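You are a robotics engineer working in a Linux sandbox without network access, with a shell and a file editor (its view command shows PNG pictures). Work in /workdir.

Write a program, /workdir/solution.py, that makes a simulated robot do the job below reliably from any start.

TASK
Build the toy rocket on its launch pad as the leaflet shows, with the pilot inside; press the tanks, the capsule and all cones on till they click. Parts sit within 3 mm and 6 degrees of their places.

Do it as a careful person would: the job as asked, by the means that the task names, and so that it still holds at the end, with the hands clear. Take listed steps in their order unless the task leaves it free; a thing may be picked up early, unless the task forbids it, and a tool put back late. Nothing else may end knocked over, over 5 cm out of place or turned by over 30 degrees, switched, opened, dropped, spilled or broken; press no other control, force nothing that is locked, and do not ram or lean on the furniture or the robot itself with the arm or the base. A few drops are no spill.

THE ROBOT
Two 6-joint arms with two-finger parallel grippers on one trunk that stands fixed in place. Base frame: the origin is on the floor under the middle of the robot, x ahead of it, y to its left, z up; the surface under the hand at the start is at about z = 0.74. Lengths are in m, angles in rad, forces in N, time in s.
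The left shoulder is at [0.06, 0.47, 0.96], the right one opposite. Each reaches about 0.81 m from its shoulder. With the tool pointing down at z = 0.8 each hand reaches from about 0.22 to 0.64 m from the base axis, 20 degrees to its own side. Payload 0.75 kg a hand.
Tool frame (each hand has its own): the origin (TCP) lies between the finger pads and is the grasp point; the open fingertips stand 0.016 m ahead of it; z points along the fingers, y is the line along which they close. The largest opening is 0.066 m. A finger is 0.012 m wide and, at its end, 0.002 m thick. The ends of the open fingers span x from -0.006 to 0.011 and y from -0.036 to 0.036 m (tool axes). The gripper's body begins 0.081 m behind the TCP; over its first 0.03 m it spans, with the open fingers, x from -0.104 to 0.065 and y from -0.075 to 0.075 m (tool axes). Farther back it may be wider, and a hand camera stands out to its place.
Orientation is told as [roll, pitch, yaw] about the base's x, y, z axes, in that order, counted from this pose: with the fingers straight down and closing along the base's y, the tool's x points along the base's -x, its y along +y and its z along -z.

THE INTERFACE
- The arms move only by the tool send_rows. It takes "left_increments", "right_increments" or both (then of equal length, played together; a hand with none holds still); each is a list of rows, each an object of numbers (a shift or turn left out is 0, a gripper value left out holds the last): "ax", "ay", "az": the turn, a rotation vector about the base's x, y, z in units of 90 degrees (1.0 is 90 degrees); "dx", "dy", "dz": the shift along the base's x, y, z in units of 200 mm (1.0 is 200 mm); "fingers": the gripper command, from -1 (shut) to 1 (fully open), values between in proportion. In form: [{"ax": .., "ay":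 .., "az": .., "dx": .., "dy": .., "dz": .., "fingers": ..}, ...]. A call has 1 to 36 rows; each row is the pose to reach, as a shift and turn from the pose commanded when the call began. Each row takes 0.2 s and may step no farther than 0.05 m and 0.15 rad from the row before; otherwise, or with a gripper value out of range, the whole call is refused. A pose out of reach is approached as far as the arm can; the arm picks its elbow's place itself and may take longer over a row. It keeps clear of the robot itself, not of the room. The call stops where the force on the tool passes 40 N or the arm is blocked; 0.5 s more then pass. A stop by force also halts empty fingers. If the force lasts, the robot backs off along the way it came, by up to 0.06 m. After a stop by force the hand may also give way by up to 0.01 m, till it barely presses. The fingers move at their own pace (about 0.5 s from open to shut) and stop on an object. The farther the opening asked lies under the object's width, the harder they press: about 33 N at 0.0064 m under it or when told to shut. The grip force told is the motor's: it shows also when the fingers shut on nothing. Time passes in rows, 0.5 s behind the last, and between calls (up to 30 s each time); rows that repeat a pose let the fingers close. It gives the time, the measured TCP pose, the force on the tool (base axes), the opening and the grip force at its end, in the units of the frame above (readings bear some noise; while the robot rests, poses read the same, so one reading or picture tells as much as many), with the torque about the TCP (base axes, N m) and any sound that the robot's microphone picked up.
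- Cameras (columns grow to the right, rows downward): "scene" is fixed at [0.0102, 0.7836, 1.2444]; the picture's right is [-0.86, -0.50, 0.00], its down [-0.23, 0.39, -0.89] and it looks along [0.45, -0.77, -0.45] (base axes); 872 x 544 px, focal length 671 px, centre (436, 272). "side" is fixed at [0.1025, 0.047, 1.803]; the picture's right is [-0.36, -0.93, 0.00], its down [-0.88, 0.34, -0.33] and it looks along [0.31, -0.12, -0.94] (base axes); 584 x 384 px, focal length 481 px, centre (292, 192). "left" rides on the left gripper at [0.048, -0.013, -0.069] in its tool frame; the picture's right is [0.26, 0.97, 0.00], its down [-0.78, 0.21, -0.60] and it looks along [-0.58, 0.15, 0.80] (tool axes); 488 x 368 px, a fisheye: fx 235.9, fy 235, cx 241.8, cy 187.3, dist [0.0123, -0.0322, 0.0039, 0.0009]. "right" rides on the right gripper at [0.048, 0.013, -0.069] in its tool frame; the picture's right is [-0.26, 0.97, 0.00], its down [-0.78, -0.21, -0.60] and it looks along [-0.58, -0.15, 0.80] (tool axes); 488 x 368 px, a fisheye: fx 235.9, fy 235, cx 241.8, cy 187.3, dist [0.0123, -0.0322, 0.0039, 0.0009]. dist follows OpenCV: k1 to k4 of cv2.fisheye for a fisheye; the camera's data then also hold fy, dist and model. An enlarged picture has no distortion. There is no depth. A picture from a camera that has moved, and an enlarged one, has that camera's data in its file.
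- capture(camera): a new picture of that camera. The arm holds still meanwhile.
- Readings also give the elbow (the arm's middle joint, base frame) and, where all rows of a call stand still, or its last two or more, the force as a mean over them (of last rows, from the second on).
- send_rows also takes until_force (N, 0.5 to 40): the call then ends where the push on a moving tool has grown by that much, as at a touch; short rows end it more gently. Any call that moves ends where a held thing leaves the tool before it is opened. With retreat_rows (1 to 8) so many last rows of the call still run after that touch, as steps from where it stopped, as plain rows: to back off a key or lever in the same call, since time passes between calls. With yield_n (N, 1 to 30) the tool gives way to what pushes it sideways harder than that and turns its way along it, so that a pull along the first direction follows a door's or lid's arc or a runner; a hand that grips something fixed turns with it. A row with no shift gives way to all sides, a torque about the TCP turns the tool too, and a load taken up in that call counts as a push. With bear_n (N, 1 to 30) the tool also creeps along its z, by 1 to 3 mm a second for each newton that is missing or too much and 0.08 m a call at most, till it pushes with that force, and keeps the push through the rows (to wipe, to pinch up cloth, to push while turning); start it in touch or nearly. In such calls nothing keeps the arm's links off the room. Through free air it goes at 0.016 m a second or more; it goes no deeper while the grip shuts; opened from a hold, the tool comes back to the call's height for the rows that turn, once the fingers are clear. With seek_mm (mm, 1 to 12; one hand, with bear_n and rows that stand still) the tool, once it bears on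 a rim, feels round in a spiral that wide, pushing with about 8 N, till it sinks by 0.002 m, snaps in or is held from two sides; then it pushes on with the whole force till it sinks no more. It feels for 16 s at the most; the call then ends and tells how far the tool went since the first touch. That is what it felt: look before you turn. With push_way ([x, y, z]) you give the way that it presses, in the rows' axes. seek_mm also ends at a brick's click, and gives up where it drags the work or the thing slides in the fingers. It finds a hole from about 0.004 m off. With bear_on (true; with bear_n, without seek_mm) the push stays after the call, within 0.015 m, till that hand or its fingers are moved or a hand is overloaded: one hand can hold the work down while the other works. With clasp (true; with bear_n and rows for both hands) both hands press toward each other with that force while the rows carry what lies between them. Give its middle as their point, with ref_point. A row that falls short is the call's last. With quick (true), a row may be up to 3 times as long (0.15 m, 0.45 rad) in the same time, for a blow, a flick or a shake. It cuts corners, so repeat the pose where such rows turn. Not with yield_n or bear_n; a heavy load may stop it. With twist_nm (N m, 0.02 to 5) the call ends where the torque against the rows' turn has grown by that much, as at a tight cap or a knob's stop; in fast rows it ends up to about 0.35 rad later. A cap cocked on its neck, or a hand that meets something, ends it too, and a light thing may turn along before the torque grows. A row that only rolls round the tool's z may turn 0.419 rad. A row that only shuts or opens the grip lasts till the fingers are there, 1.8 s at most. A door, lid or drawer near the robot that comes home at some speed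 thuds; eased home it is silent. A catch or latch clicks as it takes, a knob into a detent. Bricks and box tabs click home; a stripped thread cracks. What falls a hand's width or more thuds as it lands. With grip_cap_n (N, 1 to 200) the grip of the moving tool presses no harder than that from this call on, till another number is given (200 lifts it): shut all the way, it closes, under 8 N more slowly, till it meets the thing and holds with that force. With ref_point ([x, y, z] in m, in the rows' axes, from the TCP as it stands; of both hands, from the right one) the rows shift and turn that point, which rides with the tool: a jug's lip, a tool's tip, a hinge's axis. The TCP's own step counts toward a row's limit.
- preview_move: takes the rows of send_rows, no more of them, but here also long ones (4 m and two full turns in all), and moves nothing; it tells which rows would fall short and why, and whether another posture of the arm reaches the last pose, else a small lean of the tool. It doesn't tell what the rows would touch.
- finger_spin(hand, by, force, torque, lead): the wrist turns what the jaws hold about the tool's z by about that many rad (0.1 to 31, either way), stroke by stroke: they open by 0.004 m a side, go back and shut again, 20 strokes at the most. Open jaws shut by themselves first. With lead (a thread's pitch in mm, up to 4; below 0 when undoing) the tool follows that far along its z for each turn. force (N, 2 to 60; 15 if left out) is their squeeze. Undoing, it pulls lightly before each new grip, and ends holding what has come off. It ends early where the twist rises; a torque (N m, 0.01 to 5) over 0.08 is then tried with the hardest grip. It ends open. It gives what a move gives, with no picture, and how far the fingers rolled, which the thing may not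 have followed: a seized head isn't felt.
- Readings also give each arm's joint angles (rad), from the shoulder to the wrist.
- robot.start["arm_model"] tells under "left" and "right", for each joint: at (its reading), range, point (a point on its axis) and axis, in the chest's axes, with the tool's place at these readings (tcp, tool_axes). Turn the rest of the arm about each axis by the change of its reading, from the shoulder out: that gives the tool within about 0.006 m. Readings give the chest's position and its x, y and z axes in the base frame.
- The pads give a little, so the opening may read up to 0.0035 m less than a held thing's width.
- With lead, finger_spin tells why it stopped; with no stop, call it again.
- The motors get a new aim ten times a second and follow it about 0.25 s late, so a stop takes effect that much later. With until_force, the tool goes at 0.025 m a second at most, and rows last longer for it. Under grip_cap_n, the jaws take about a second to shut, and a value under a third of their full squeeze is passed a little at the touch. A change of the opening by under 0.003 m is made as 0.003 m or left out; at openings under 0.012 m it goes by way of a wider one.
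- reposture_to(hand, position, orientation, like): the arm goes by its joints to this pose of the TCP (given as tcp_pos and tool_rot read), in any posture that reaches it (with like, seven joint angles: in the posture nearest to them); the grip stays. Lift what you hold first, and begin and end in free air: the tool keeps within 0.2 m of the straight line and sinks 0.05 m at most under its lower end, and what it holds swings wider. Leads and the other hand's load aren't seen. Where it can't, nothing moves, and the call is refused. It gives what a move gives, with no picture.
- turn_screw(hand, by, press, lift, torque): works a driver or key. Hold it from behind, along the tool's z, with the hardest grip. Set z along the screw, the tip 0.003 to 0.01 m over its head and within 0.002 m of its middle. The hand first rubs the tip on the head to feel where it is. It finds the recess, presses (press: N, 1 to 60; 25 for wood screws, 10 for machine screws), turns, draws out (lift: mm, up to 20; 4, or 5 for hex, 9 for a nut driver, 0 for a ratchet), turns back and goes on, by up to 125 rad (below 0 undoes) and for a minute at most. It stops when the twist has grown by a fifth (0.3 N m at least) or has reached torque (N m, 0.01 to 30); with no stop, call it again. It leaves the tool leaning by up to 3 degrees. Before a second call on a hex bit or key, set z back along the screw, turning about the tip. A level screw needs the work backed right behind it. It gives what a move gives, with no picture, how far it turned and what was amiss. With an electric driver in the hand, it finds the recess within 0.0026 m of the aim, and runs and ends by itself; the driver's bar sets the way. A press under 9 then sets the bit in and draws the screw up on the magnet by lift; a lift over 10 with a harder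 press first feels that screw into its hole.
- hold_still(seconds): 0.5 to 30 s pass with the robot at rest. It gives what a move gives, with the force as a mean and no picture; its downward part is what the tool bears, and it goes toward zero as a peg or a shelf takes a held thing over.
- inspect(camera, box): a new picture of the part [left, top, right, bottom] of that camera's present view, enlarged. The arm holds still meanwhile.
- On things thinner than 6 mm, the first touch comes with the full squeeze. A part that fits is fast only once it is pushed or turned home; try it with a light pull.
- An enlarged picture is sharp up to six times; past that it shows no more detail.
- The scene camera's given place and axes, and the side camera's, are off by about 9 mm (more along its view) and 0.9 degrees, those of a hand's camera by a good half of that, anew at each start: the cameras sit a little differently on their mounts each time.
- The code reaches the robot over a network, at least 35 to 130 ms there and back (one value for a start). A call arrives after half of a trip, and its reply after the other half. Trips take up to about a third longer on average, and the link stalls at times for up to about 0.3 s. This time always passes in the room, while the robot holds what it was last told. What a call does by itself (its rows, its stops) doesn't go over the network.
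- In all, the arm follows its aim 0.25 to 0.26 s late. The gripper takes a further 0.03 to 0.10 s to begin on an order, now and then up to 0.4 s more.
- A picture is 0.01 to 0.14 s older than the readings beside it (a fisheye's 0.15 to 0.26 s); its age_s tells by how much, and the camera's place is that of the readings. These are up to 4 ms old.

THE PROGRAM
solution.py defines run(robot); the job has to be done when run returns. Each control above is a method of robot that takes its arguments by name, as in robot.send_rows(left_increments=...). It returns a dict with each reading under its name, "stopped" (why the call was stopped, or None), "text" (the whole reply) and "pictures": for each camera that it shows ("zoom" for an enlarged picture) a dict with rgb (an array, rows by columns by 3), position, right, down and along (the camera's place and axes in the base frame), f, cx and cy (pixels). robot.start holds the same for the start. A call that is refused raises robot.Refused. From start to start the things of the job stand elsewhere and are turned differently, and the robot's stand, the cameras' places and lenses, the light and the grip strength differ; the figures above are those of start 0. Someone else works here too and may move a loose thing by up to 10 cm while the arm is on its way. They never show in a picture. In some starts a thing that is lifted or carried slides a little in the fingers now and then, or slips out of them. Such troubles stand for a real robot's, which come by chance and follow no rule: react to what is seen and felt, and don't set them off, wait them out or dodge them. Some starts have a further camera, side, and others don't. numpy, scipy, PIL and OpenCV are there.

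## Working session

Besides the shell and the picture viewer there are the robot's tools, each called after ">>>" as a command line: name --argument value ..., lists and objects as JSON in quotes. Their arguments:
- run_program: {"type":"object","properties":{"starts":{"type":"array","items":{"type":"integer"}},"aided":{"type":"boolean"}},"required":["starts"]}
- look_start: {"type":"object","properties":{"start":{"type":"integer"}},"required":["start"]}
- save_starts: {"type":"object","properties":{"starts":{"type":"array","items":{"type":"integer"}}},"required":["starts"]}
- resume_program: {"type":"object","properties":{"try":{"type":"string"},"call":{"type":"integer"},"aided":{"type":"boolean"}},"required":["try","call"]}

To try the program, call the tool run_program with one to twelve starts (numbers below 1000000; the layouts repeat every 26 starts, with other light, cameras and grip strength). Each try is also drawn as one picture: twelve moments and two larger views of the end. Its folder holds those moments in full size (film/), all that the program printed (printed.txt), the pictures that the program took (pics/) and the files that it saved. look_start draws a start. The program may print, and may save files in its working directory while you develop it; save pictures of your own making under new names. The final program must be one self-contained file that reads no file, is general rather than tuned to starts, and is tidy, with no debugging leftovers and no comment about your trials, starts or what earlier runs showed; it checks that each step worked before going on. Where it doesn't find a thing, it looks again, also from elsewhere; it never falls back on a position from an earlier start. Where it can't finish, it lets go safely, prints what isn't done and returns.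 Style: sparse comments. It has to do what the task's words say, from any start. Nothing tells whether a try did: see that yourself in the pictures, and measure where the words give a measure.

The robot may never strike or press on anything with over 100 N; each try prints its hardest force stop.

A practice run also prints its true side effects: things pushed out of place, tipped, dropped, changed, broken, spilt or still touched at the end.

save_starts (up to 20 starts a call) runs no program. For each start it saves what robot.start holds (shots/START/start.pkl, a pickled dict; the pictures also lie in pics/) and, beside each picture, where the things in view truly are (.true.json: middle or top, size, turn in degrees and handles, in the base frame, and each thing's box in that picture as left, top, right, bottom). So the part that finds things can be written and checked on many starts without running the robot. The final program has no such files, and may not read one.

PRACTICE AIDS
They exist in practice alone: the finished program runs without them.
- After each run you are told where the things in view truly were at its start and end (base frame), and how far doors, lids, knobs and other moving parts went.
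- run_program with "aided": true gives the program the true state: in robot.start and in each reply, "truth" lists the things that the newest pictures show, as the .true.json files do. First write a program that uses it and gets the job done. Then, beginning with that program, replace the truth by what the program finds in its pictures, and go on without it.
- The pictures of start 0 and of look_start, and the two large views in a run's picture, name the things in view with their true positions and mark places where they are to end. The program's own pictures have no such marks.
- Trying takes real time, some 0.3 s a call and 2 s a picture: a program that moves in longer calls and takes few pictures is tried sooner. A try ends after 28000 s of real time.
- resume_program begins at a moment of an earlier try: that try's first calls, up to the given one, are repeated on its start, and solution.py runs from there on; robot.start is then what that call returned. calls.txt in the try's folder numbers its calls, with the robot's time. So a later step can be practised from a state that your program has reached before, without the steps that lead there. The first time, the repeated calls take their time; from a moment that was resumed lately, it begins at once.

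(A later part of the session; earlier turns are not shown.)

>>> run_program --starts '[0,1,3,4,7,10,12,16,17,20,23,24]'

```text
start 0: the program ran to its end; ended at 827 s after 446 calls; force stops 0; side effects: rocket fin2 is still touched; picture: runs/039_start0/film.png
truly, at the start (base frame, m): launch pad middle [0.454, -0.064, 0.768], turned -80.0 degrees; engine bell middle [0.379, 0.411, 0.754], turned 82.0 degrees; tail section middle [0.361, 0.303, 0.773], turned -5.0 degrees; rocket fin middle [0.37, -0.288, 0.777], turned -78.0 degrees; rocket fin middle [0.395, -0.405, 0.777], turned -78.0 degrees; rocket fin middle [0.421, -0.277, 0.777], turned -78.0 degrees; rocket fin middle [0.446, -0.394, 0.777], turned -78.0 degrees; side booster middle [0.538, -0.212, 0.805], turned -78.0 degrees; side booster middle [0.58, -0.408, 0.805], turned -78.0 degrees; booster yoke middle [0.518, -0.319, 0.763], turned -78.0 degrees; toy pilot middle [0.526, 0.288, 0.762], turned -69.0 degrees; fuel tank middle [0.368, 0.177, 0.774], turned -90.0 degrees; booster cone middle [0.473, -0.226, 0.761], turned -78.0 degrees; booster cone middle [0.309, -0.259, 0.758], turned -41.0 degrees; oxygen tank middle [0.577, 0.384, 0.767], turned -15.0 degrees; adapter cone middle [0.452, 0.265, 0.761], turned -90.0 degrees
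truly, at the end (base frame, m): launch pad middle [0.37, -0.018, 0.768], turned 63.0 degrees; engine bell middle [0.37, -0.019, 0.766], turned 68.0 degrees; tail section middle [0.37, -0.018, 0.803], turned 156.0 degrees; rocket fin middle [0.406, -0.005, 0.788], turned 21.0 degrees; rocket fin middle [0.384, -0.054, 0.788], turned -69.0 degrees; rocket fin middle [0.383, 0.096, 0.872], turned 92.0 degrees; rocket fin middle [0.334, -0.032, 0.788], turned -159.0 degrees; side booster middle [0.54, -0.212, 0.805], turned -78.0 degrees; side booster middle [0.581, -0.407, 0.805], turned -78.0 degrees; booster yoke middle [0.519, -0.318, 0.763], turned -78.0 degrees; toy pilot middle [0.526, 0.288, 0.762], turned -69.0 degrees; fuel tank middle [0.368, 0.177, 0.774], turned -90.0 degrees; booster cone middle [0.475, -0.225, 0.761], turned -78.0 degrees; booster cone middle [0.31, -0.258, 0.758], turned -38.0 degrees; oxygen tank middle [0.577, 0.384, 0.767], turned -15.0 degrees; adapter cone middle [0.452, 0.265, 0.761], turned -90.0 degrees
5 built; 9 troubles; "/workdir/src/h_job.py", line 657, in persist
    raise Trouble(last)
vis.Trouble: the fingers do not get round the fin

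start 1: the program ran to its end; ended at 728 s after 399 calls; force stops 0; side effects: none; picture: runs/039_start1/film.png
truly, at the start (base frame, m): launch pad middle [0.605, 0.034, 0.768], turned -82.0 degrees; engine bell middle [0.655, 0.422, 0.756], turned -158.0 degrees; tail section middle [0.46, 0.292, 0.773], turned -82.0 degrees; rocket fin middle [0.466, -0.18, 0.777], turned -95.0 degrees; rocket fin middle [0.455, -0.3, 0.777], turned -95.0 degrees; rocket fin middle [0.517, -0.185, 0.777], turned -95.0 degrees; rocket fin middle [0.507, -0.304, 0.777], turned -95.0 degrees; side booster middle [0.648, -0.157, 0.805], turned -95.0 degrees; side booster middle [0.631, -0.357, 0.805], turned -95.0 degrees; booster yoke middle [0.598, -0.253, 0.763], turned -95.0 degrees; toy pilot middle [0.559, 0.366, 0.762], turned 41.0 degrees; fuel tank middle [0.472, 0.205, 0.774], turned -82.0 degrees; booster cone middle [0.582, -0.152, 0.761], turned -95.0 degrees; booster cone middle [0.463, -0.411, 0.755], turned -149.0 degrees; oxygen tank middle [0.537, 0.43, 0.767], turned 41.0 degrees; adapter cone middle [0.543, 0.303, 0.761], turned -82.0 degrees
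truly, at the end (base frame, m): launch pad middle [0.431, -0.021, 0.768], turned 54.0 degrees; engine bell middle [0.43, -0.021, 0.766], turned -166.0 degrees; tail section middle [0.431, -0.021, 0.803], turned 54.0 degrees; rocket fin middle [0.468, -0.015, 0.788], turned 9.0 degrees; rocket fin middle [0.437, -0.058, 0.788], turned -81.0 degrees; rocket fin middle [0.425, 0.017, 0.788], turned 99.0 degrees; rocket fin middle [0.393, -0.027, 0.788], turned -171.0 degrees; side booster middle [0.643, -0.164, 0.805], turned -97.0 degrees; side booster middle [0.621, -0.363, 0.805], turned -96.0 degrees; booster yoke middle [0.59, -0.258, 0.763], turned -96.0 degrees; toy pilot middle [0.559, 0.366, 0.762], turned 41.0 degrees; fuel tank middle [0.472, 0.205, 0.774], turned -82.0 degrees; booster cone middle [0.578, -0.156, 0.761], turned -97.0 degrees; booster cone middle [0.463, -0.411, 0.755], turned -149.0 degrees; oxygen tank middle [0.537, 0.43, 0.767], turned 41.0 degrees; adapter cone middle [0.543, 0.303, 0.761], turned -82.0 degrees
6 built; 4 troubles; ALL DONE

start 3: the program ran to its end; ended at 679 s after 382 calls; force stops 0; side effects: none; picture: runs/039_start3/film.png
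truly, at the start (base frame, m): launch pad middle [0.394, -0.096, 0.768], turned -73.0 degrees; engine bell middle [0.27, 0.284, 0.755], turned 154.0 degrees; tail section middle [0.322, 0.217, 0.773], turned -90.0 degrees; rocket fin middle [0.334, -0.291, 0.777], turned -107.0 degrees; rocket fin middle [0.298, -0.406, 0.777], turned -107.0 degrees; rocket fin middle [0.383, -0.307, 0.777], turned -107.0 degrees; rocket fin middle [0.347, -0.421, 0.777], turned -107.0 degrees; side booster middle [0.517, -0.308, 0.805], turned -107.0 degrees; side booster middle [0.457, -0.499, 0.805], turned -107.0 degrees; booster yoke middle [0.447, -0.391, 0.763], turned -107.0 degrees; toy pilot middle [0.464, 0.122, 0.762], turned 157.0 degrees; fuel tank middle [0.322, 0.129, 0.774], turned -90.0 degrees; booster cone middle [0.454, -0.289, 0.761], turned -107.0 degrees; booster cone middle [0.368, -0.49, 0.761], turned 138.0 degrees; oxygen tank middle [0.511, 0.342, 0.767], turned -12.0 degrees; adapter cone middle [0.436, 0.274, 0.761], turned -16.0 degrees
truly, at the end (base frame, m): launch pad middle [0.385, -0.033, 0.768], turned 43.0 degrees; engine bell middle [0.385, -0.034, 0.766], turned 16.0 degrees; tail section middle [0.385, -0.034, 0.803], turned 43.0 degrees; rocket fin middle [0.423, -0.035, 0.788], turned -2.0 degrees; rocket fin middle [0.384, -0.072, 0.788], turned -92.0 degrees; rocket fin middle [0.347, -0.032, 0.788], turned 178.0 degrees; rocket fin middle [0.386, 0.004, 0.788], turned 88.0 degrees; side booster middle [0.521, -0.31, 0.805], turned -107.0 degrees; side booster middle [0.464, -0.502, 0.805], turned -107.0 degrees; booster yoke middle [0.452, -0.394, 0.763], turned -107.0 degrees; toy pilot middle [0.464, 0.122, 0.762], turned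 157.0 degrees; fuel tank middle [0.322, 0.129, 0.774], turned -90.0 degrees; booster cone middle [0.458, -0.291, 0.761], turned -107.0 degrees; booster cone middle [0.374, -0.494, 0.761], turned 139.0 degrees; oxygen tank middle [0.511, 0.342, 0.767], turned -12.0 degrees; adapter cone middle [0.436, 0.274, 0.761], turned -16.0 degrees
6 built; 4 troubles; ALL DONE

start 4: the program ran to its end; ended at 695 s after 379 calls; force stops 0; side effects: none; picture: runs/039_start4/film.png
truly, at the start (base frame, m): launch pad middle [0.478, 0.012, 0.768], turned -79.0 degrees; engine bell middle [0.367, 0.378, 0.756], turned -96.0 degrees; tail section middle [0.359, 0.29, 0.773], turned -96.0 degrees; rocket fin middle [0.363, -0.244, 0.777], turned -88.0 degrees; rocket fin middle [0.368, -0.364, 0.777], turned -88.0 degrees; rocket fin middle [0.415, -0.242, 0.777], turned -88.0 degrees; rocket fin middle [0.42, -0.362, 0.777], turned -88.0 degrees; side booster middle [0.541, -0.198, 0.805], turned -88.0 degrees; side booster middle [0.549, -0.398, 0.805], turned -88.0 degrees; booster yoke middle [0.503, -0.3, 0.763], turned -88.0 degrees; toy pilot middle [0.542, 0.259, 0.762], turned -174.0 degrees; fuel tank middle [0.35, 0.202, 0.774], turned -96.0 degrees; booster cone middle [0.314, -0.318, 0.758], turned 13.0 degrees; booster cone middle [0.437, -0.436, 0.761], turned 74.0 degrees; oxygen tank middle [0.486, 0.363, 0.767], turned 161.0 degrees; adapter cone middle [0.442, 0.282, 0.761], turned -96.0 degrees
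truly, at the end (base frame, m): launch pad middle [0.373, -0.02, 0.768], turned 63.0 degrees; engine bell middle [0.374, -0.02, 0.766], turned -94.0 degrees; tail section middle [0.374, -0.02, 0.803], turned 63.0 degrees; rocket fin middle [0.362, 0.016, 0.788], turned 108.0 degrees; rocket fin middle [0.385, -0.057, 0.788], turned -72.0 degrees; rocket fin middle [0.41, -0.008, 0.788], turned 18.0 degrees; rocket fin middle [0.337, -0.032, 0.788], turned -162.0 degrees; side booster middle [0.548, -0.199, 0.805], turned -88.0 degrees; side booster middle [0.555, -0.398, 0.805], turned -88.0 degrees; booster yoke middle [0.509, -0.3, 0.763], turned -88.0 degrees; toy pilot middle [0.542, 0.259, 0.762], turned -174.0 degrees; fuel tank middle [0.351, 0.202, 0.774], turned -96.0 degrees; booster cone middle [0.317, -0.317, 0.758], turned 14.0 degrees; booster cone middle [0.442, -0.435, 0.761], turned 74.0 degrees; oxygen tank middle [0.487, 0.363, 0.767], turned 161.0 degrees; adapter cone middle [0.443, 0.282, 0.761], turned -96.0 degrees
6 built; 4 troubles; ALL DONE

start 7: the program ran to its end; ended at 595 s after 317 calls; force stops 0; side effects: none; picture: runs/039_start7/film.png
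truly, at the start (base frame, m): launch pad middle [0.526, 0.017, 0.768], turned -96.0 degrees; engine bell middle [0.407, 0.362, 0.754], turned -48.0 degrees; tail section middle [0.473, 0.259, 0.773], turned -86.0 degrees; rocket fin middle [0.478, -0.201, 0.777], turned -108.0 degrees; rocket fin middle [0.44, -0.315, 0.777], turned -108.0 degrees; rocket fin middle [0.527, -0.217, 0.777], turned -108.0 degrees; rocket fin middle [0.49, -0.331, 0.777], turned -108.0 degrees; side booster middle [0.661, -0.22, 0.805], turned -108.0 degrees; side booster middle [0.599, -0.41, 0.805], turned -108.0 degrees; booster yoke middle [0.59, -0.302, 0.763], turned -108.0 degrees; toy pilot middle [0.62, 0.173, 0.762], turned 136.0 degrees; fuel tank middle [0.479, 0.171, 0.774], turned -86.0 degrees; booster cone middle [0.598, -0.199, 0.761], turned -108.0 degrees; booster cone middle [0.498, -0.403, 0.761], turned 144.0 degrees; oxygen tank middle [0.597, 0.347, 0.767], turned 12.0 degrees; adapter cone middle [0.557, 0.265, 0.761], turned -86.0 degrees
truly, at the end (base frame, m): launch pad middle [0.427, -0.041, 0.768], turned 58.0 degrees; engine bell middle [0.427, -0.041, 0.766], turned 143.0 degrees; tail section middle [0.428, -0.042, 0.803], turned 58.0 degrees; rocket fin middle [0.465, -0.033, 0.788], turned 13.0 degrees; rocket fin middle [0.419, -0.004, 0.788], turned 103.0 degrees; rocket fin middle [0.39, -0.05, 0.788], turned -167.0 degrees; rocket fin middle [0.436, -0.079, 0.788], turned -77.0 degrees; side booster middle [0.665, -0.221, 0.805], turned -109.0 degrees; side booster middle [0.601, -0.41, 0.805], turned -109.0 degrees; booster yoke middle [0.593, -0.302, 0.763], turned -109.0 degrees; toy pilot middle [0.619, 0.173, 0.762], turned 136.0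 degrees; fuel tank middle [0.478, 0.171, 0.774], turned -86.0 degrees; booster cone middle [0.602, -0.2, 0.761], turned -109.0 degrees; booster cone middle [0.5, -0.402, 0.761], turned 143.0 degrees; oxygen tank middle [0.597, 0.347, 0.767], turned 12.0 degrees; adapter cone middle [0.556, 0.265, 0.761], turned -86.0 degrees
6 built; 2 troubles; ALL DONE

start 10: the program ran to its end; ended at 679 s after 364 calls; force stops 0; side effects: none; picture: runs/039_start10/film.png
truly, at the start (base frame, m): launch pad middle [0.578, -0.041, 0.768], turned -75.0 degrees; engine bell middle [0.431, 0.338, 0.756], turned 84.0 degrees; tail section middle [0.468, 0.265, 0.773], turned -90.0 degrees; rocket fin middle [0.475, -0.253, 0.777], turned -100.0 degrees; rocket fin middle [0.453, -0.371, 0.777], turned -100.0 degrees; rocket fin middle [0.526, -0.262, 0.777], turned -100.0 degrees; rocket fin middle [0.504, -0.38, 0.777], turned -100.0 degrees; side booster middle [0.659, -0.247, 0.805], turned -100.0 degrees; side booster middle [0.623, -0.444, 0.805], turned -100.0 degrees; booster yoke middle [0.599, -0.338, 0.763], turned -100.0 degrees; toy pilot middle [0.634, 0.309, 0.762], turned -90.0 degrees; fuel tank middle [0.468, 0.177, 0.774], turned -90.0 degrees; booster cone middle [0.414, -0.277, 0.758], turned -61.0 degrees; booster cone middle [0.453, -0.459, 0.758], turned -122.0 degrees; oxygen tank middle [0.67, 0.381, 0.767], turned -76.0 degrees; adapter cone middle [0.552, 0.265, 0.761], turned -90.0 degrees
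truly, at the end (base frame, m): launch pad middle [0.407, 0.001, 0.768], turned 18.0 degrees; engine bell middle [0.408, 0.001, 0.766], turned 169.0 degrees; tail section middle [0.407, 0.001, 0.803], turned 18.0 degrees; rocket fin middle [0.373, 0.018, 0.788], turned 153.0 degrees; rocket fin middle [0.39, -0.033, 0.788], turned -117.0 degrees; rocket fin middle [0.442, -0.016, 0.788], turned -27.0 degrees; rocket fin middle [0.425, 0.035, 0.788], turned 63.0 degrees; side booster middle [0.661, -0.248, 0.805], turned -100.0 degrees; side booster middle [0.626, -0.445, 0.805], turned -100.0 degrees; booster yoke middle [0.602, -0.339, 0.763], turned -100.0 degrees; toy pilot middle [0.633, 0.309, 0.762], turned -90.0 degrees; fuel tank middle [0.467, 0.177, 0.774], turned -90.0 degrees; booster cone middle [0.415, -0.278, 0.758], turned -61.0 degrees; booster cone middle [0.455, -0.459, 0.759], turned -125.0 degrees; oxygen tank middle [0.669, 0.381, 0.767], turned -76.0 degrees; adapter cone middle [0.551, 0.265, 0.761], turned -90.0 degrees
6 built; 1 troubles; ALL DONE

start 12: the program ran to its end; ended at 730 s after 402 calls; force stops 0; side effects: none; picture: runs/039_start12/film.png
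truly, at the start (base frame, m): launch pad middle [0.581, -0.002, 0.768], turned -69.0 degrees; engine bell middle [0.468, 0.403, 0.756], turned -90.0 degrees; tail section middle [0.468, 0.315, 0.773], turned -90.0 degrees; rocket fin middle [0.478, -0.192, 0.777], turned -91.0 degrees; rocket fin middle [0.476, -0.312, 0.777], turned -91.0 degrees; rocket fin middle [0.53, -0.193, 0.777], turned -91.0 degrees; rocket fin middle [0.528, -0.313, 0.777], turned -91.0 degrees; side booster middle [0.659, -0.156, 0.805], turned -91.0 degrees; side booster middle [0.655, -0.356, 0.805], turned -91.0 degrees; booster yoke middle [0.615, -0.256, 0.763], turned -91.0 degrees; toy pilot middle [0.578, 0.225, 0.762], turned 71.0 degrees; fuel tank middle [0.468, 0.227, 0.774], turned -90.0 degrees; booster cone middle [0.438, -0.408, 0.755], turned 80.0 degrees; booster cone middle [0.426, -0.333, 0.759], turned 167.0 degrees; oxygen tank middle [0.658, 0.448, 0.767], turned -81.0 degrees; adapter cone middle [0.552, 0.315, 0.761], turned -90.0 degrees
truly, at the end (base frame, m): launch pad middle [0.425, -0.026, 0.768], turned 62.0 degrees; engine bell middle [0.425, -0.025, 0.766], turned 60.0 degrees; tail section middle [0.425, -0.026, 0.803], turned 62.0 degrees; rocket fin middle [0.388, -0.037, 0.788], turned -163.0 degrees; rocket fin middle [0.462, -0.015, 0.788], turned 17.0 degrees; rocket fin middle [0.436, -0.063, 0.788], turned -73.0 degrees; rocket fin middle [0.414, 0.011, 0.788], turned 107.0 degrees; side booster middle [0.663, -0.156, 0.805], turned -91.0 degrees; side booster middle [0.661, -0.356, 0.805], turned -91.0 degrees; booster yoke middle [0.619, -0.256, 0.763], turned -91.0 degrees; toy pilot middle [0.578, 0.225, 0.762], turned 71.0 degrees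; fuel tank middle [0.468, 0.227, 0.774], turned -90.0 degrees; booster cone middle [0.438, -0.408, 0.755], turned 80.0 degrees; booster cone middle [0.43, -0.334, 0.759], turned 167.0 degrees; oxygen tank middle [0.659, 0.448, 0.767], turned -81.0 degrees; adapter cone middle [0.552, 0.315, 0.761], turned -90.0 degrees
6 built; 3 troubles; ALL DONE

start 16: the program ran to its end; ended at 622 s after 341 calls; force stops 0; side effects: none; picture: runs/039_start16/film.png
truly, at the start (base frame, m): launch pad middle [0.534, -0.004, 0.768], turned -97.0 degrees; engine bell middle [0.371, 0.379, 0.755], turned -114.0 degrees; tail section middle [0.426, 0.26, 0.773], turned -89.0 degrees; rocket fin middle [0.427, -0.25, 0.777], turned -92.0 degrees; rocket fin middle [0.423, -0.37, 0.777], turned -92.0 degrees; rocket fin middle [0.479, -0.252, 0.777], turned -92.0 degrees; rocket fin middle [0.475, -0.372, 0.777], turned -92.0 degrees; side booster middle [0.608, -0.219, 0.805], turned -92.0 degrees; side booster middle [0.601, -0.418, 0.805], turned -92.0 degrees; booster yoke middle [0.563, -0.317, 0.763], turned -92.0 degrees; toy pilot middle [0.567, 0.171, 0.762], turned 153.0 degrees; fuel tank middle [0.427, 0.172, 0.774], turned -89.0 degrees; booster cone middle [0.542, -0.216, 0.761], turned -92.0 degrees; booster cone middle [0.457, -0.461, 0.758], turned -105.0 degrees; oxygen tank middle [0.599, 0.379, 0.767], turned 136.0 degrees; adapter cone middle [0.51, 0.261, 0.761], turned -89.0 degrees
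truly, at the end (base frame, m): launch pad middle [0.372, -0.022, 0.768], turned 7.0 degrees; engine bell middle [0.372, -0.023, 0.766], turned 16.0 degrees; tail section middle [0.372, -0.022, 0.803], turned 7.0 degrees; rocket fin middle [0.342, 0.002, 0.788], turned 142.0 degrees; rocket fin middle [0.395, 0.009, 0.788], turned 52.0 degrees; rocket fin middle [0.402, -0.045, 0.788], turned -38.0 degrees; rocket fin middle [0.348, -0.052, 0.788], turned -128.0 degrees; side booster middle [0.612, -0.219, 0.805], turned -92.0 degrees; side booster middle [0.606, -0.418, 0.805], turned -92.0 degrees; booster yoke middle [0.567, -0.317, 0.763], turned -92.0 degrees; toy pilot middle [0.567, 0.171, 0.762], turned 153.0 degrees; fuel tank middle [0.427, 0.172, 0.774], turned -89.0 degrees; booster cone middle [0.546, -0.217, 0.761], turned -92.0 degrees; booster cone middle [0.46, -0.461, 0.758], turned -112.0 degrees; oxygen tank middle [0.599, 0.379, 0.767], turned 136.0 degrees; adapter cone middle [0.51, 0.261, 0.761], turned -89.0 degrees
6 built; 1 troubles; ALL DONE

start 17: the program ran to its end; ended at 638 s after 339 calls; force stops 0; side effects: none; picture: runs/039_start17/film.png
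truly, at the start (base frame, m): launch pad middle [0.483, -0.036, 0.768], turned -88.0 degrees; engine bell middle [0.327, 0.402, 0.754], turned 114.0 degrees; tail section middle [0.354, 0.253, 0.773], turned -95.0 degrees; rocket fin middle [0.357, -0.257, 0.777], turned -88.0 degrees; rocket fin middle [0.362, -0.377, 0.777], turned -88.0 degrees; rocket fin middle [0.409, -0.255, 0.777], turned -88.0 degrees; rocket fin middle [0.414, -0.375, 0.777], turned -88.0 degrees; side booster middle [0.535, -0.211, 0.805], turned -88.0 degrees; side booster middle [0.543, -0.411, 0.805], turned -88.0 degrees; booster yoke middle [0.497, -0.313, 0.763], turned -88.0 degrees; toy pilot middle [0.406, 0.158, 0.762], turned -83.0 degrees; fuel tank middle [0.346, 0.165, 0.774], turned -95.0 degrees; booster cone middle [0.305, -0.361, 0.758], turned 161.0 degrees; booster cone middle [0.41, -0.459, 0.759], turned -166.0 degrees; oxygen tank middle [0.501, 0.365, 0.767], turned 83.0 degrees; adapter cone middle [0.438, 0.245, 0.761], turned -95.0 degrees
truly, at the end (base frame, m): launch pad middle [0.393, -0.035, 0.768], turned 97.0 degrees; engine bell middle [0.393, -0.034, 0.766], turned 120.0 degrees; tail section middle [0.393, -0.034, 0.803], turned 97.0 degrees; rocket fin middle [0.423, -0.058, 0.788], turned -38.0 degrees; rocket fin middle [0.416, -0.004, 0.788], turned 52.0 degrees; rocket fin middle [0.363, -0.011, 0.788], turned 143.0 degrees; rocket fin middle [0.369, -0.064, 0.788], turned -128.0 degrees; side booster middle [0.54, -0.211, 0.805], turned -87.0 degrees; side booster middle [0.55, -0.411, 0.805], turned -87.0 degrees; booster yoke middle [0.503, -0.313, 0.763], turned -87.0 degrees; toy pilot middle [0.406, 0.158, 0.762], turned -83.0 degrees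; fuel tank middle [0.346, 0.165, 0.774], turned -95.0 degrees; booster cone middle [0.311, -0.361, 0.755], turned 160.0 degrees; booster cone middle [0.416, -0.46, 0.759], turned -168.0 degrees; oxygen tank middle [0.501, 0.365, 0.767], turned 83.0 degrees; adapter cone middle [0.438, 0.245, 0.761], turned -95.0 degrees
6 built; 2 troubles; ALL DONE

start 20: the program ran to its end; ended at 699 s after 366 calls; force stops 0; side effects: none; picture: runs/039_start20/film.png
truly, at the start (base frame, m): launch pad middle [0.506, -0.044, 0.768], turned -126.0 degrees; engine bell middle [0.477, 0.386, 0.756], turned 4.0 degrees; tail section middle [0.424, 0.272, 0.773], turned -99.0 degrees; rocket fin middle [0.421, -0.291, 0.777], turned -86.0 degrees; rocket fin middle [0.43, -0.411, 0.777], turned -86.0 degrees; rocket fin middle [0.473, -0.287, 0.777], turned -86.0 degrees; rocket fin middle [0.482, -0.407, 0.777], turned -86.0 degrees; side booster middle [0.598, -0.239, 0.805], turned -86.0 degrees; side booster middle [0.613, -0.439, 0.805], turned -86.0 degrees; booster yoke middle [0.563, -0.342, 0.763], turned -86.0 degrees; toy pilot middle [0.484, 0.315, 0.762], turned 77.0 degrees; fuel tank middle [0.41, 0.185, 0.774], turned -99.0 degrees; booster cone middle [0.367, -0.277, 0.758], turned -12.0 degrees; booster cone middle [0.52, -0.461, 0.761], turned 12.0 degrees; oxygen tank middle [0.634, 0.355, 0.767], turned 10.0 degrees; adapter cone middle [0.507, 0.259, 0.761], turned -99.0 degrees
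truly, at the end (base frame, m): launch pad middle [0.393, -0.027, 0.768], turned -128.0 degrees; engine bell middle [0.394, -0.028, 0.766], turned 70.0 degrees; tail section middle [0.393, -0.027, 0.803], turned 52.0 degrees; rocket fin middle [0.389, 0.011, 0.788], turned 97.0 degrees; rocket fin middle [0.431, -0.022, 0.788], turned 7.0 degrees; rocket fin middle [0.355, -0.031, 0.788], turned -173.0 degrees; rocket fin middle [0.398, -0.065, 0.788], turned -83.0 degrees; side booster middle [0.601, -0.239, 0.805], turned -85.0 degrees; side booster middle [0.617, -0.439, 0.805], turned -85.0 degrees; booster yoke middle [0.567, -0.342, 0.763], turned -85.0 degrees; toy pilot middle [0.484, 0.315, 0.762], turned 77.0 degrees; fuel tank middle [0.41, 0.185, 0.774], turned -99.0 degrees; booster cone middle [0.36, -0.263, 0.755], turned -16.0 degrees; booster cone middle [0.525, -0.461, 0.761], turned 13.0 degrees; oxygen tank middle [0.634, 0.355, 0.767], turned 10.0 degrees; adapter cone middle [0.507, 0.259, 0.761], turned -99.0 degrees
6 built; 2 troubles; ALL DONE

start 23: the program ran to its end; ended at 741 s after 384 calls; force stops 0; side effects: none; picture: runs/039_start23/film.png
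truly, at the start (base frame, m): launch pad middle [0.581, 0.101, 0.768], turned -101.0 degrees; engine bell middle [0.529, 0.549, 0.756], turned 93.0 degrees; tail section middle [0.468, 0.415, 0.773], turned -90.0 degrees; rocket fin middle [0.46, -0.126, 0.777], turned -89.0 degrees; rocket fin middle [0.463, -0.246, 0.777], turned -89.0 degrees; rocket fin middle [0.512, -0.125, 0.777], turned -89.0 degrees; rocket fin middle [0.515, -0.245, 0.777], turned -89.0 degrees; side booster middle [0.64, -0.084, 0.805], turned -89.0 degrees; side booster middle [0.644, -0.284, 0.805], turned -89.0 degrees; booster yoke middle [0.6, -0.185, 0.763], turned -89.0 degrees; toy pilot middle [0.635, 0.396, 0.762], turned 2.0 degrees; fuel tank middle [0.468, 0.327, 0.774], turned -90.0 degrees; booster cone middle [0.501, -0.307, 0.761], turned -108.0 degrees; booster cone middle [0.578, -0.285, 0.761], turned -89.0 degrees; oxygen tank middle [0.641, 0.544, 0.767], turned 30.0 degrees; adapter cone middle [0.593, 0.454, 0.761], turned 27.0 degrees
truly, at the end (base frame, m): launch pad middle [0.428, 0.038, 0.768], turned 56.0 degrees; engine bell middle [0.428, 0.038, 0.766], turned 132.0 degrees; tail section middle [0.428, 0.038, 0.803], turned 58.0 degrees; rocket fin middle [0.391, 0.029, 0.788], turned -167.0 degrees; rocket fin middle [0.437, 0.001, 0.788], turned -77.0 degrees; rocket fin middle [0.419, 0.075, 0.788], turned 103.0 degrees; rocket fin middle [0.465, 0.046, 0.788], turned 13.0 degrees; side booster middle [0.641, -0.083, 0.805], turned -88.0 degrees; side booster middle [0.646, -0.283, 0.805], turned -89.0 degrees; booster yoke middle [0.601, -0.185, 0.763], turned -88.0 degrees; toy pilot middle [0.633, 0.396, 0.762], turned 2.0 degrees; fuel tank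 middle [0.468, 0.327, 0.774], turned -90.0 degrees; booster cone middle [0.503, -0.307, 0.761], turned -108.0 degrees; booster cone middle [0.58, -0.285, 0.761], turned -89.0 degrees; oxygen tank middle [0.64, 0.544, 0.767], turned 30.0 degrees; adapter cone middle [0.592, 0.454, 0.761], turned 27.0 degrees
6 built; 3 troubles; ALL DONE

start 24: the program ran to its end; ended at 708 s after 357 calls; force stops 0; side effects: none; picture: runs/039_start24/film.png
truly, at the start (base frame, m): launch pad middle [0.61, -0.05, 0.768], turned -112.0 degrees; engine bell middle [0.454, 0.409, 0.756], turned -152.0 degrees; tail section middle [0.47, 0.276, 0.773], turned -94.0 degrees; rocket fin middle [0.476, -0.242, 0.777], turned -91.0 degrees; rocket fin middle [0.473, -0.362, 0.777], turned -91.0 degrees; rocket fin middle [0.528, -0.243, 0.777], turned -91.0 degrees; rocket fin middle [0.525, -0.363, 0.777], turned -91.0 degrees; side booster middle [0.656, -0.207, 0.805], turned -91.0 degrees; side booster middle [0.652, -0.407, 0.805], turned -91.0 degrees; booster yoke middle [0.612, -0.306, 0.763], turned -91.0 degrees; toy pilot middle [0.61, 0.17, 0.762], turned -137.0 degrees; fuel tank middle [0.464, 0.189, 0.774], turned -94.0 degrees; booster cone middle [0.424, -0.214, 0.758], turned 163.0 degrees; booster cone middle [0.449, -0.46, 0.755], turned 104.0 degrees; oxygen tank middle [0.56, 0.358, 0.767], turned -94.0 degrees; adapter cone middle [0.554, 0.271, 0.761], turned -94.0 degrees
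truly, at the end (base frame, m): launch pad middle [0.435, -0.048, 0.768], turned 89.0 degrees; engine bell middle [0.436, -0.048, 0.766], turned -155.0 degrees; tail section middle [0.436, -0.048, 0.803], turned 89.0 degrees; rocket fin middle [0.462, -0.075, 0.788], turned -46.0 degrees; rocket fin middle [0.463, -0.021, 0.788], turned 44.0 degrees; rocket fin middle [0.408, -0.075, 0.788], turned -136.0 degrees; rocket fin middle [0.409, -0.02, 0.788], turned 134.0 degrees; side booster middle [0.662, -0.206, 0.805], turned -92.0 degrees; side booster middle [0.656, -0.406, 0.805], turned -92.0 degrees; booster yoke middle [0.617, -0.305, 0.763], turned -92.0 degrees; toy pilot middle [0.61, 0.17, 0.762], turned -137.0 degrees; fuel tank middle [0.464, 0.189, 0.774], turned -94.0 degrees; booster cone middle [0.426, -0.213, 0.758], turned 168.0 degrees; booster cone middle [0.449, -0.46, 0.755], turned 104.0 degrees; oxygen tank middle [0.56, 0.358, 0.767], turned -94.0 degrees; adapter cone middle [0.554, 0.271, 0.761], turned -94.0 degrees
6 built; 3 troubles; ALL DONE
```

```bash
cd /workdir; cp dev/solution_037.py solution.py; for d in runs/039_*; do echo "## $d"; grep -h "DROPPED\|HOLD\|Trouble\|^== fin\|meeting" $d/log.txt | cut -c1-110 | sed 's/ cpu.*//; s/^ *//' | grep -v "on purpose" | paste -sd'|'; done
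```

```text
## runs/039_start0
Trouble: the pad is not where it was.|DROPPED ['fin', 'flat', 1] [ 0.4449 -0.3761  0.75  ] [ 0.4111 -0.4134  0.8164]|DROPPED ['fin', 'flat', 0.6] [ 0.4228 -0.259   0.7491] [ 0.416  -0.2612  0.8194]|== fin call 188|== fin call 216|HOLD [0.0015 0.     0.042 ]|meeting [0.3179 0.0379 0.864 ] 3 clash [0.0] [ 52.  41. 109. 134.  72. 106.] [-48.  30.  78. -24.  76.  9|== fin call 276|HOLD [0.0015 0.     0.042 ]|meeting [0.4    0.0648 0.8732] 17 clash [0.9033603948619808] [  73.   43.   89. -124.   50.   33.] [-34. |Trouble: the fingers do not get round the fin.|meeting [0.4    0.0648 0.8732] 17 clash [2.6471030587728706] [  73.   43.   89. -124.   50.   32.] [-34. |Trouble: the fingers do not get round the fin.|meeting [0.4    0.0648 0.8732] 17 clash [4.1196903781431295] [  73.   43.   88. -123.   49.   31.] [-34. |Trouble: the fingers do not get round the fin.|meeting [0.4    0.0728 0.8689] 11 clash [10.041796753933559] [  73.   45.   88. -127.   51.   40.] [-40. |Trouble: the fingers do not get round the fin.|meeting [0.4    0.0648 0.8732] 17 clash [3.5017336182731285] [  73.   43.   88. -122.   48.   31.] [-34. |Trouble: the fingers do not get round the fin.|meeting [0.4    0.0728 0.8689] 11 clash [9.826170476565652] [  73.   45.   88. -127.   51.   40.] [-40.  |Trouble: the fingers do not get round the fin.|raise Trouble(last)|vis.Trouble: the fingers do not get round the fin
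## runs/039_start1
DROPPED ['fin', 'flat', 1] [ 0.5135 -0.1636  0.7451] [ 0.5215 -0.1352  0.8085]|DROPPED ['fin', 'here', 0.5] [ 0.5021 -0.2833  0.7454] [ 0.5039 -0.2766  0.8319]|DROPPED ['fin', 'flat', 0.6] [ 0.4514 -0.2786  0.7459] [ 0.4331 -0.3344  0.8171]|== fin call 188|HOLD [0.0316 0.     0.0196]|meeting [0.3148 0.1412 0.9444] 36 clash [0.0] [ 54.  43.  83. 120.  58. -56.] [-42.  15.  83. -15.  87. -|== fin call 246|HOLD [0.0316 0.     0.0196]|meeting [0.3071 0.15   0.8661] 43 clash [0.0] [ 62.  47.  90. 146.  51. -73.] [-44.  24.  86. -11.  82. -|== fin call 295|HOLD [0.0015 0.     0.042 ]|meeting [0.3516 0.0558 0.8661] 4 clash [14.57142785462269] [ 44.  47.  87. 109.  69. -51.] [-66.  29.  79|Trouble: the fingers do not get round the fin.|meeting [0.4116 0.1    0.9426] 10 clash [9.058526048070982] [ 46.  43.  77. 116.  50. -30.] [-55.  19.  7|== fin call 398
## runs/039_start10
DROPPED ['fin', 'flat', 1] [ 0.4756 -0.2324  0.7463] [ 0.4379 -0.1708  0.8105]|== fin call 171|== fin call 196|== fin call 266|HOLD [0.0015 0.     0.042 ]|meeting [0.3571 0.1573 0.9485] 50 clash [1.059143993130472] [ 56.  48.  80. 131.  60.  82.] [-56.   9.  9|== fin call 363
## runs/039_start12
DROPPED ['fin', 'flat', 1] [ 0.4843 -0.1635  0.7469] [ 0.4362 -0.1671  0.8044]|DROPPED ['fin', 'flat', 0.6] [ 0.5355 -0.2861  0.7472] [ 0.4891 -0.251   0.8085]|== fin call 200|== fin call 231|HOLD [0.0316 0.     0.0196]|Trouble: the fin is not where it was.|HOLD [0.0316 0.     0.0196]|meeting [0.3571 0.0427 0.8685] 50 clash [0.0] [ 42.  44.  94. 111.  69. -48.] [-62.  24.  84.  14.  62. 1|== fin call 320|HOLD [0.034 0.    0.017]|meeting [0.3102 0.1386 0.8661] 43 clash [0.10425882943277193] [ 82.  42.  75. -79.  43. 103.] [-44.  19. |== fin call 401
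## runs/039_start16
DROPPED ['fin', 'flat', 1] [ 0.4246 -0.2295  0.747 ] [ 0.3922 -0.2973  0.8135]|== fin call 167|== fin call 203|== fin call 251|HOLD [0.0015 0.     0.042 ]|meeting [0.3469 0.1545 0.9444] 36 clash [9.57927928215684] [ 58.  46.  82. 132.  58.  93.] [-56.   9.  91|== fin call 340
## runs/039_start17
DROPPED ['fin', 'flat', 1] [ 0.4055 -0.2293  0.7431] [ 0.408  -0.1569  0.8125]|DROPPED ['fin', 'here', 0.5] [ 0.4119 -0.3512  0.7463] [ 0.4167 -0.3547  0.8344]|== fin call 172|== fin call 200|HOLD [0.034 0.    0.017]|meeting [0.3241 0.0279 0.8661] 43 clash [0.0] [ 53.  36. 120. 161.  68.  10.] [ -51.   24.   84.  -17.   |== fin call 258|HOLD [0.0316 0.     0.0196]|meeting [0.3148 0.1412 0.9444] 36 clash [0.0] [ 52.  42.  84. 123.  59. -57.] [-42.  14.  84. -18.  85. -|== fin call 338
## runs/039_start20
DROPPED ['fin', 'flat', 1] [ 0.4618 -0.2703  0.745 ] [ 0.5218 -0.2212  0.8143]|DROPPED ['fin', 'flat', 0.6] [ 0.4101 -0.2734  0.7453] [ 0.3792 -0.3007  0.8157]|== fin call 188|== fin call 219|HOLD [0.0245 0.     0.0278]|meeting [0.3515 0.0127 1.0413] 31 clash [0.0] [  76.   42.   93. -137.   89.  -21.] [-56.  -0.  98.  -2. |== fin call 283|HOLD [0.0316 0.     0.0196]|meeting [0.3102 0.1386 0.9461] 43 clash [0.0] [ 51.  48.  68. 104.  65. -36.] [-43.  14.  84. -12.  85. -|== fin call 365
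## runs/039_start23
DROPPED ['fin', 'flat', 1] [ 0.4559 -0.1021  0.7456] [ 0.438  -0.0978  0.813 ]|DROPPED ['fin', 'flat', 0.6] [ 0.5082 -0.1007  0.7439] [ 0.5449 -0.1385  0.799 ]|== fin call 194|== fin call 229|HOLD [0.0316 0.     0.0196]|meeting [0.3475 0.05   0.8644] 36 clash [0.0] [ 42.  47.  93. 118.  70. 141.] [-62.  26.  81.  13.  65. 1|== fin call 283|HOLD [0.0245 0.     0.0278]|Trouble: the fin is not where it was.|HOLD [0.0245 0.     0.0278]|meeting [0.3212 0.0348 0.8644] 36 clash [0.0] [ 44.  46. 101. 123.  76. -68.] [ -51.   27.   80.  -16.   |== fin call 383
## runs/039_start24
DROPPED ['fin', 'flat', 1] [ 0.5317 -0.2141  0.7456] [ 0.5978 -0.1751  0.8128]|DROPPED ['fin', 'here', 0.5] [ 0.4812 -0.213   0.7461] [ 0.4785 -0.2225  0.8272]|DROPPED ['fin', 'flat', 0.6] [ 0.5316 -0.3341  0.7462] [ 0.5914 -0.3579  0.8162]|== fin call 205|== fin call 230|HOLD [0.0015 0.     0.042 ]|meeting [0.3521 0.0559 0.8661] 43 clash [19.86387562588367] [44. 45. 86. 88. 71. 89.] [-64.  29.  77.  15|== fin call 291|HOLD [0.0316 0.     0.0196]|meeting [0.3469 0.0455 0.8644] 36 clash [0.0] [ 48.  42. 105. 133.  69. 120.] [-62.  24.  85.  12.  60. 1|== fin call 356
## runs/039_start3
DROPPED ['fin', 'flat', 1] [ 0.3474 -0.3983  0.7469] [ 0.353  -0.397   0.8233]|DROPPED ['fin', 'here', 0.5] [ 0.384  -0.2848  0.7469] [ 0.3905 -0.2804  0.8419]|== fin call 186|== fin call 209|HOLD [0.034 0.    0.017]|meeting [0.3102 0.1386 0.8661] 43 clash [0.0] [ 82.  43.  74. -79.  43. 103.] [-44.  20.  92. -12.  72. -|== fin call 261|HOLD [0.0015 0.     0.042 ]|meeting [0.3652 0.05   0.8732] 17 clash [0.0] [ 43.  45.  90. 105.  66. -55.] [ -74.   25.   94.   56.   |Trouble: the fingers do not get round the fin.|meeting [0.3652 0.05   0.8732] 17 clash [0.0] [ 43.  45.  90. 105.  66. -55.] [ -74.   25.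   94.   56.   |Trouble: the fingers do not get round the fin.|meeting [0.3572 0.05   0.8689] 11 clash [6.3866689837301] [ 43.  46.  90. 107.  68. -51.] [-67.  26.  85.|== fin call 381
## runs/039_start4
DROPPED ['fin', 'flat', 1] [ 0.3713 -0.2219  0.7452] [ 0.3584 -0.2302  0.8187]|DROPPED ['fin', 'here', 0.5] [ 0.428  -0.3399  0.7455] [ 0.4347 -0.3361  0.8383]|== fin call 168|== fin call 194|HOLD [0.034 0.    0.017]|meeting [0.3241 0.0279 0.8661] 43 clash [0.0] [ 54.  36. 120. 156.  70.  13.] [ -53.   25.   84.  -13.   |== fin call 247|HOLD [0.0015 0.     0.042 ]|meeting [0.3652 0.05   0.8732] 17 clash [0.0] [ 42.  46.  85. 101.  71. -53.] [ -73.   24.   95.   53.   |Trouble: the fingers do not get round the fin.|meeting [0.3652 0.05   0.8732] 17 clash [0.0] [ 42.  46.  84. 100.  71. -53.] [ -73.   24.   95.   53.   |Trouble: the fingers do not get round the fin.|meeting [0.3572 0.05   0.8689] 11 clash [4.055828348317876] [ 42.  47.  85. 102.  73. -50.] [-66.  24.  8|== fin call 378
## runs/039_start7
DROPPED ['fin', 'flat', 1] [ 0.4559 -0.286   0.7462] [ 0.4146 -0.2378  0.817 ]|DROPPED ['fin', 'flat', 0.6] [ 0.5416 -0.1878  0.7454] [ 0.5585 -0.1388  0.814 ]|== fin call 179|== fin call 204|HOLD [0.0316 0.     0.0196]|meeting [0.3199 0.1442 0.9426] 10 clash [11.403079667544556] [51. 48. 65. 95. 54. 20.] [-39.  17.  82. -2|== fin call 258|HOLD [0.034 0.    0.017]|meeting [0.3102 0.1386 0.8661] 43 clash [0.0] [ 81.  42.  75. -77.  47.  99.] [-43.  19.  93. -17.  73. -|== fin call 316
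```

```bash
cd /workdir; ls; ls src dev | head -100; wc -l solution.py src/*; cmp solution.py dev/solution_037.py; ls runs | tail -30
```

```text
__pycache__
build.py
dev
last.sh
mont.py
ov.py
pics
runs
shots
solution.py
src
start0
t_reach.py
t_top.py
truth.py
v
dev:
__pycache__
dbg.py
drop.json
ed.py
hand.pkl
kin.py
main.py
main_drop.py
main_lean.py
main_tour.py
pad3.pkl
pmodels.py
resume.txt
shapes.pkl
solution_031.py
solution_035.py
solution_037.py
src_027
src_029
src_030
src_031
src_034
src_035
src_037
sum.sh
t_110.py
t_121.py
t_121b.py
t_121c.py
t_121d.py
t_bench.py
t_bench2.py
t_bench3.py
t_bias.py
t_big.py
t_cal.py
t_cap.py
t_chk.py
t_climb.py
t_err.py
t_fall.py
t_fall2.py
t_fall3.py
t_fall4.py
t_fall5.py
t_fin.py
t_fin2.py
t_fing.py
t_fing2.py
t_free.py
t_head.py
t_kin.py
t_lag.py
t_low.py
t_mos.py
t_mos2.py
t_near.py
t_near2.py
t_pad.py
t_pilot2.py
t_pink.py
t_pres.py
t_q.py
t_reg.py
t_runup.py
t_runup2.py
t_s2.py
t_s3.py
t_s4.py
t_s5.py
t_search.py
t_shape.py
t_sight.py
t_slid.py
t_slide.py
t_spare.py
t_spot.py
t_stiff.py
t_sweep.py
t_tip.py
t_top2.py
t_touch.py
t_x.py
tours.pkl
unused.py
vis.py
wrap.py

src:
a_geom.py
b_shapes.py
c_models.py
d_vision.py
e_arm.py
f_search.py
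g_plan.py
h_job.py
  1974 solution.py
   104 src/a_geom.py
   188 src/b_shapes.py
    82 src/c_models.py
   227 src/d_vision.py
   286 src/e_arm.py
   204 src/f_search.py
   211 src/g_plan.py
   693 src/h_job.py
  3969 total
036_start22
036_start25
036_start5
036_start6
036_start9
037_start117
037_start118
037_start119
037_start120
037_start121
037_start122
037_start123
037_start124
037_start125
037_start126
037_start127
037_start128
038_start121
039_start0
039_start1
039_start10
039_start12
039_start16
039_start17
039_start20
039_start23
039_start24
039_start3
039_start4
039_start7
```

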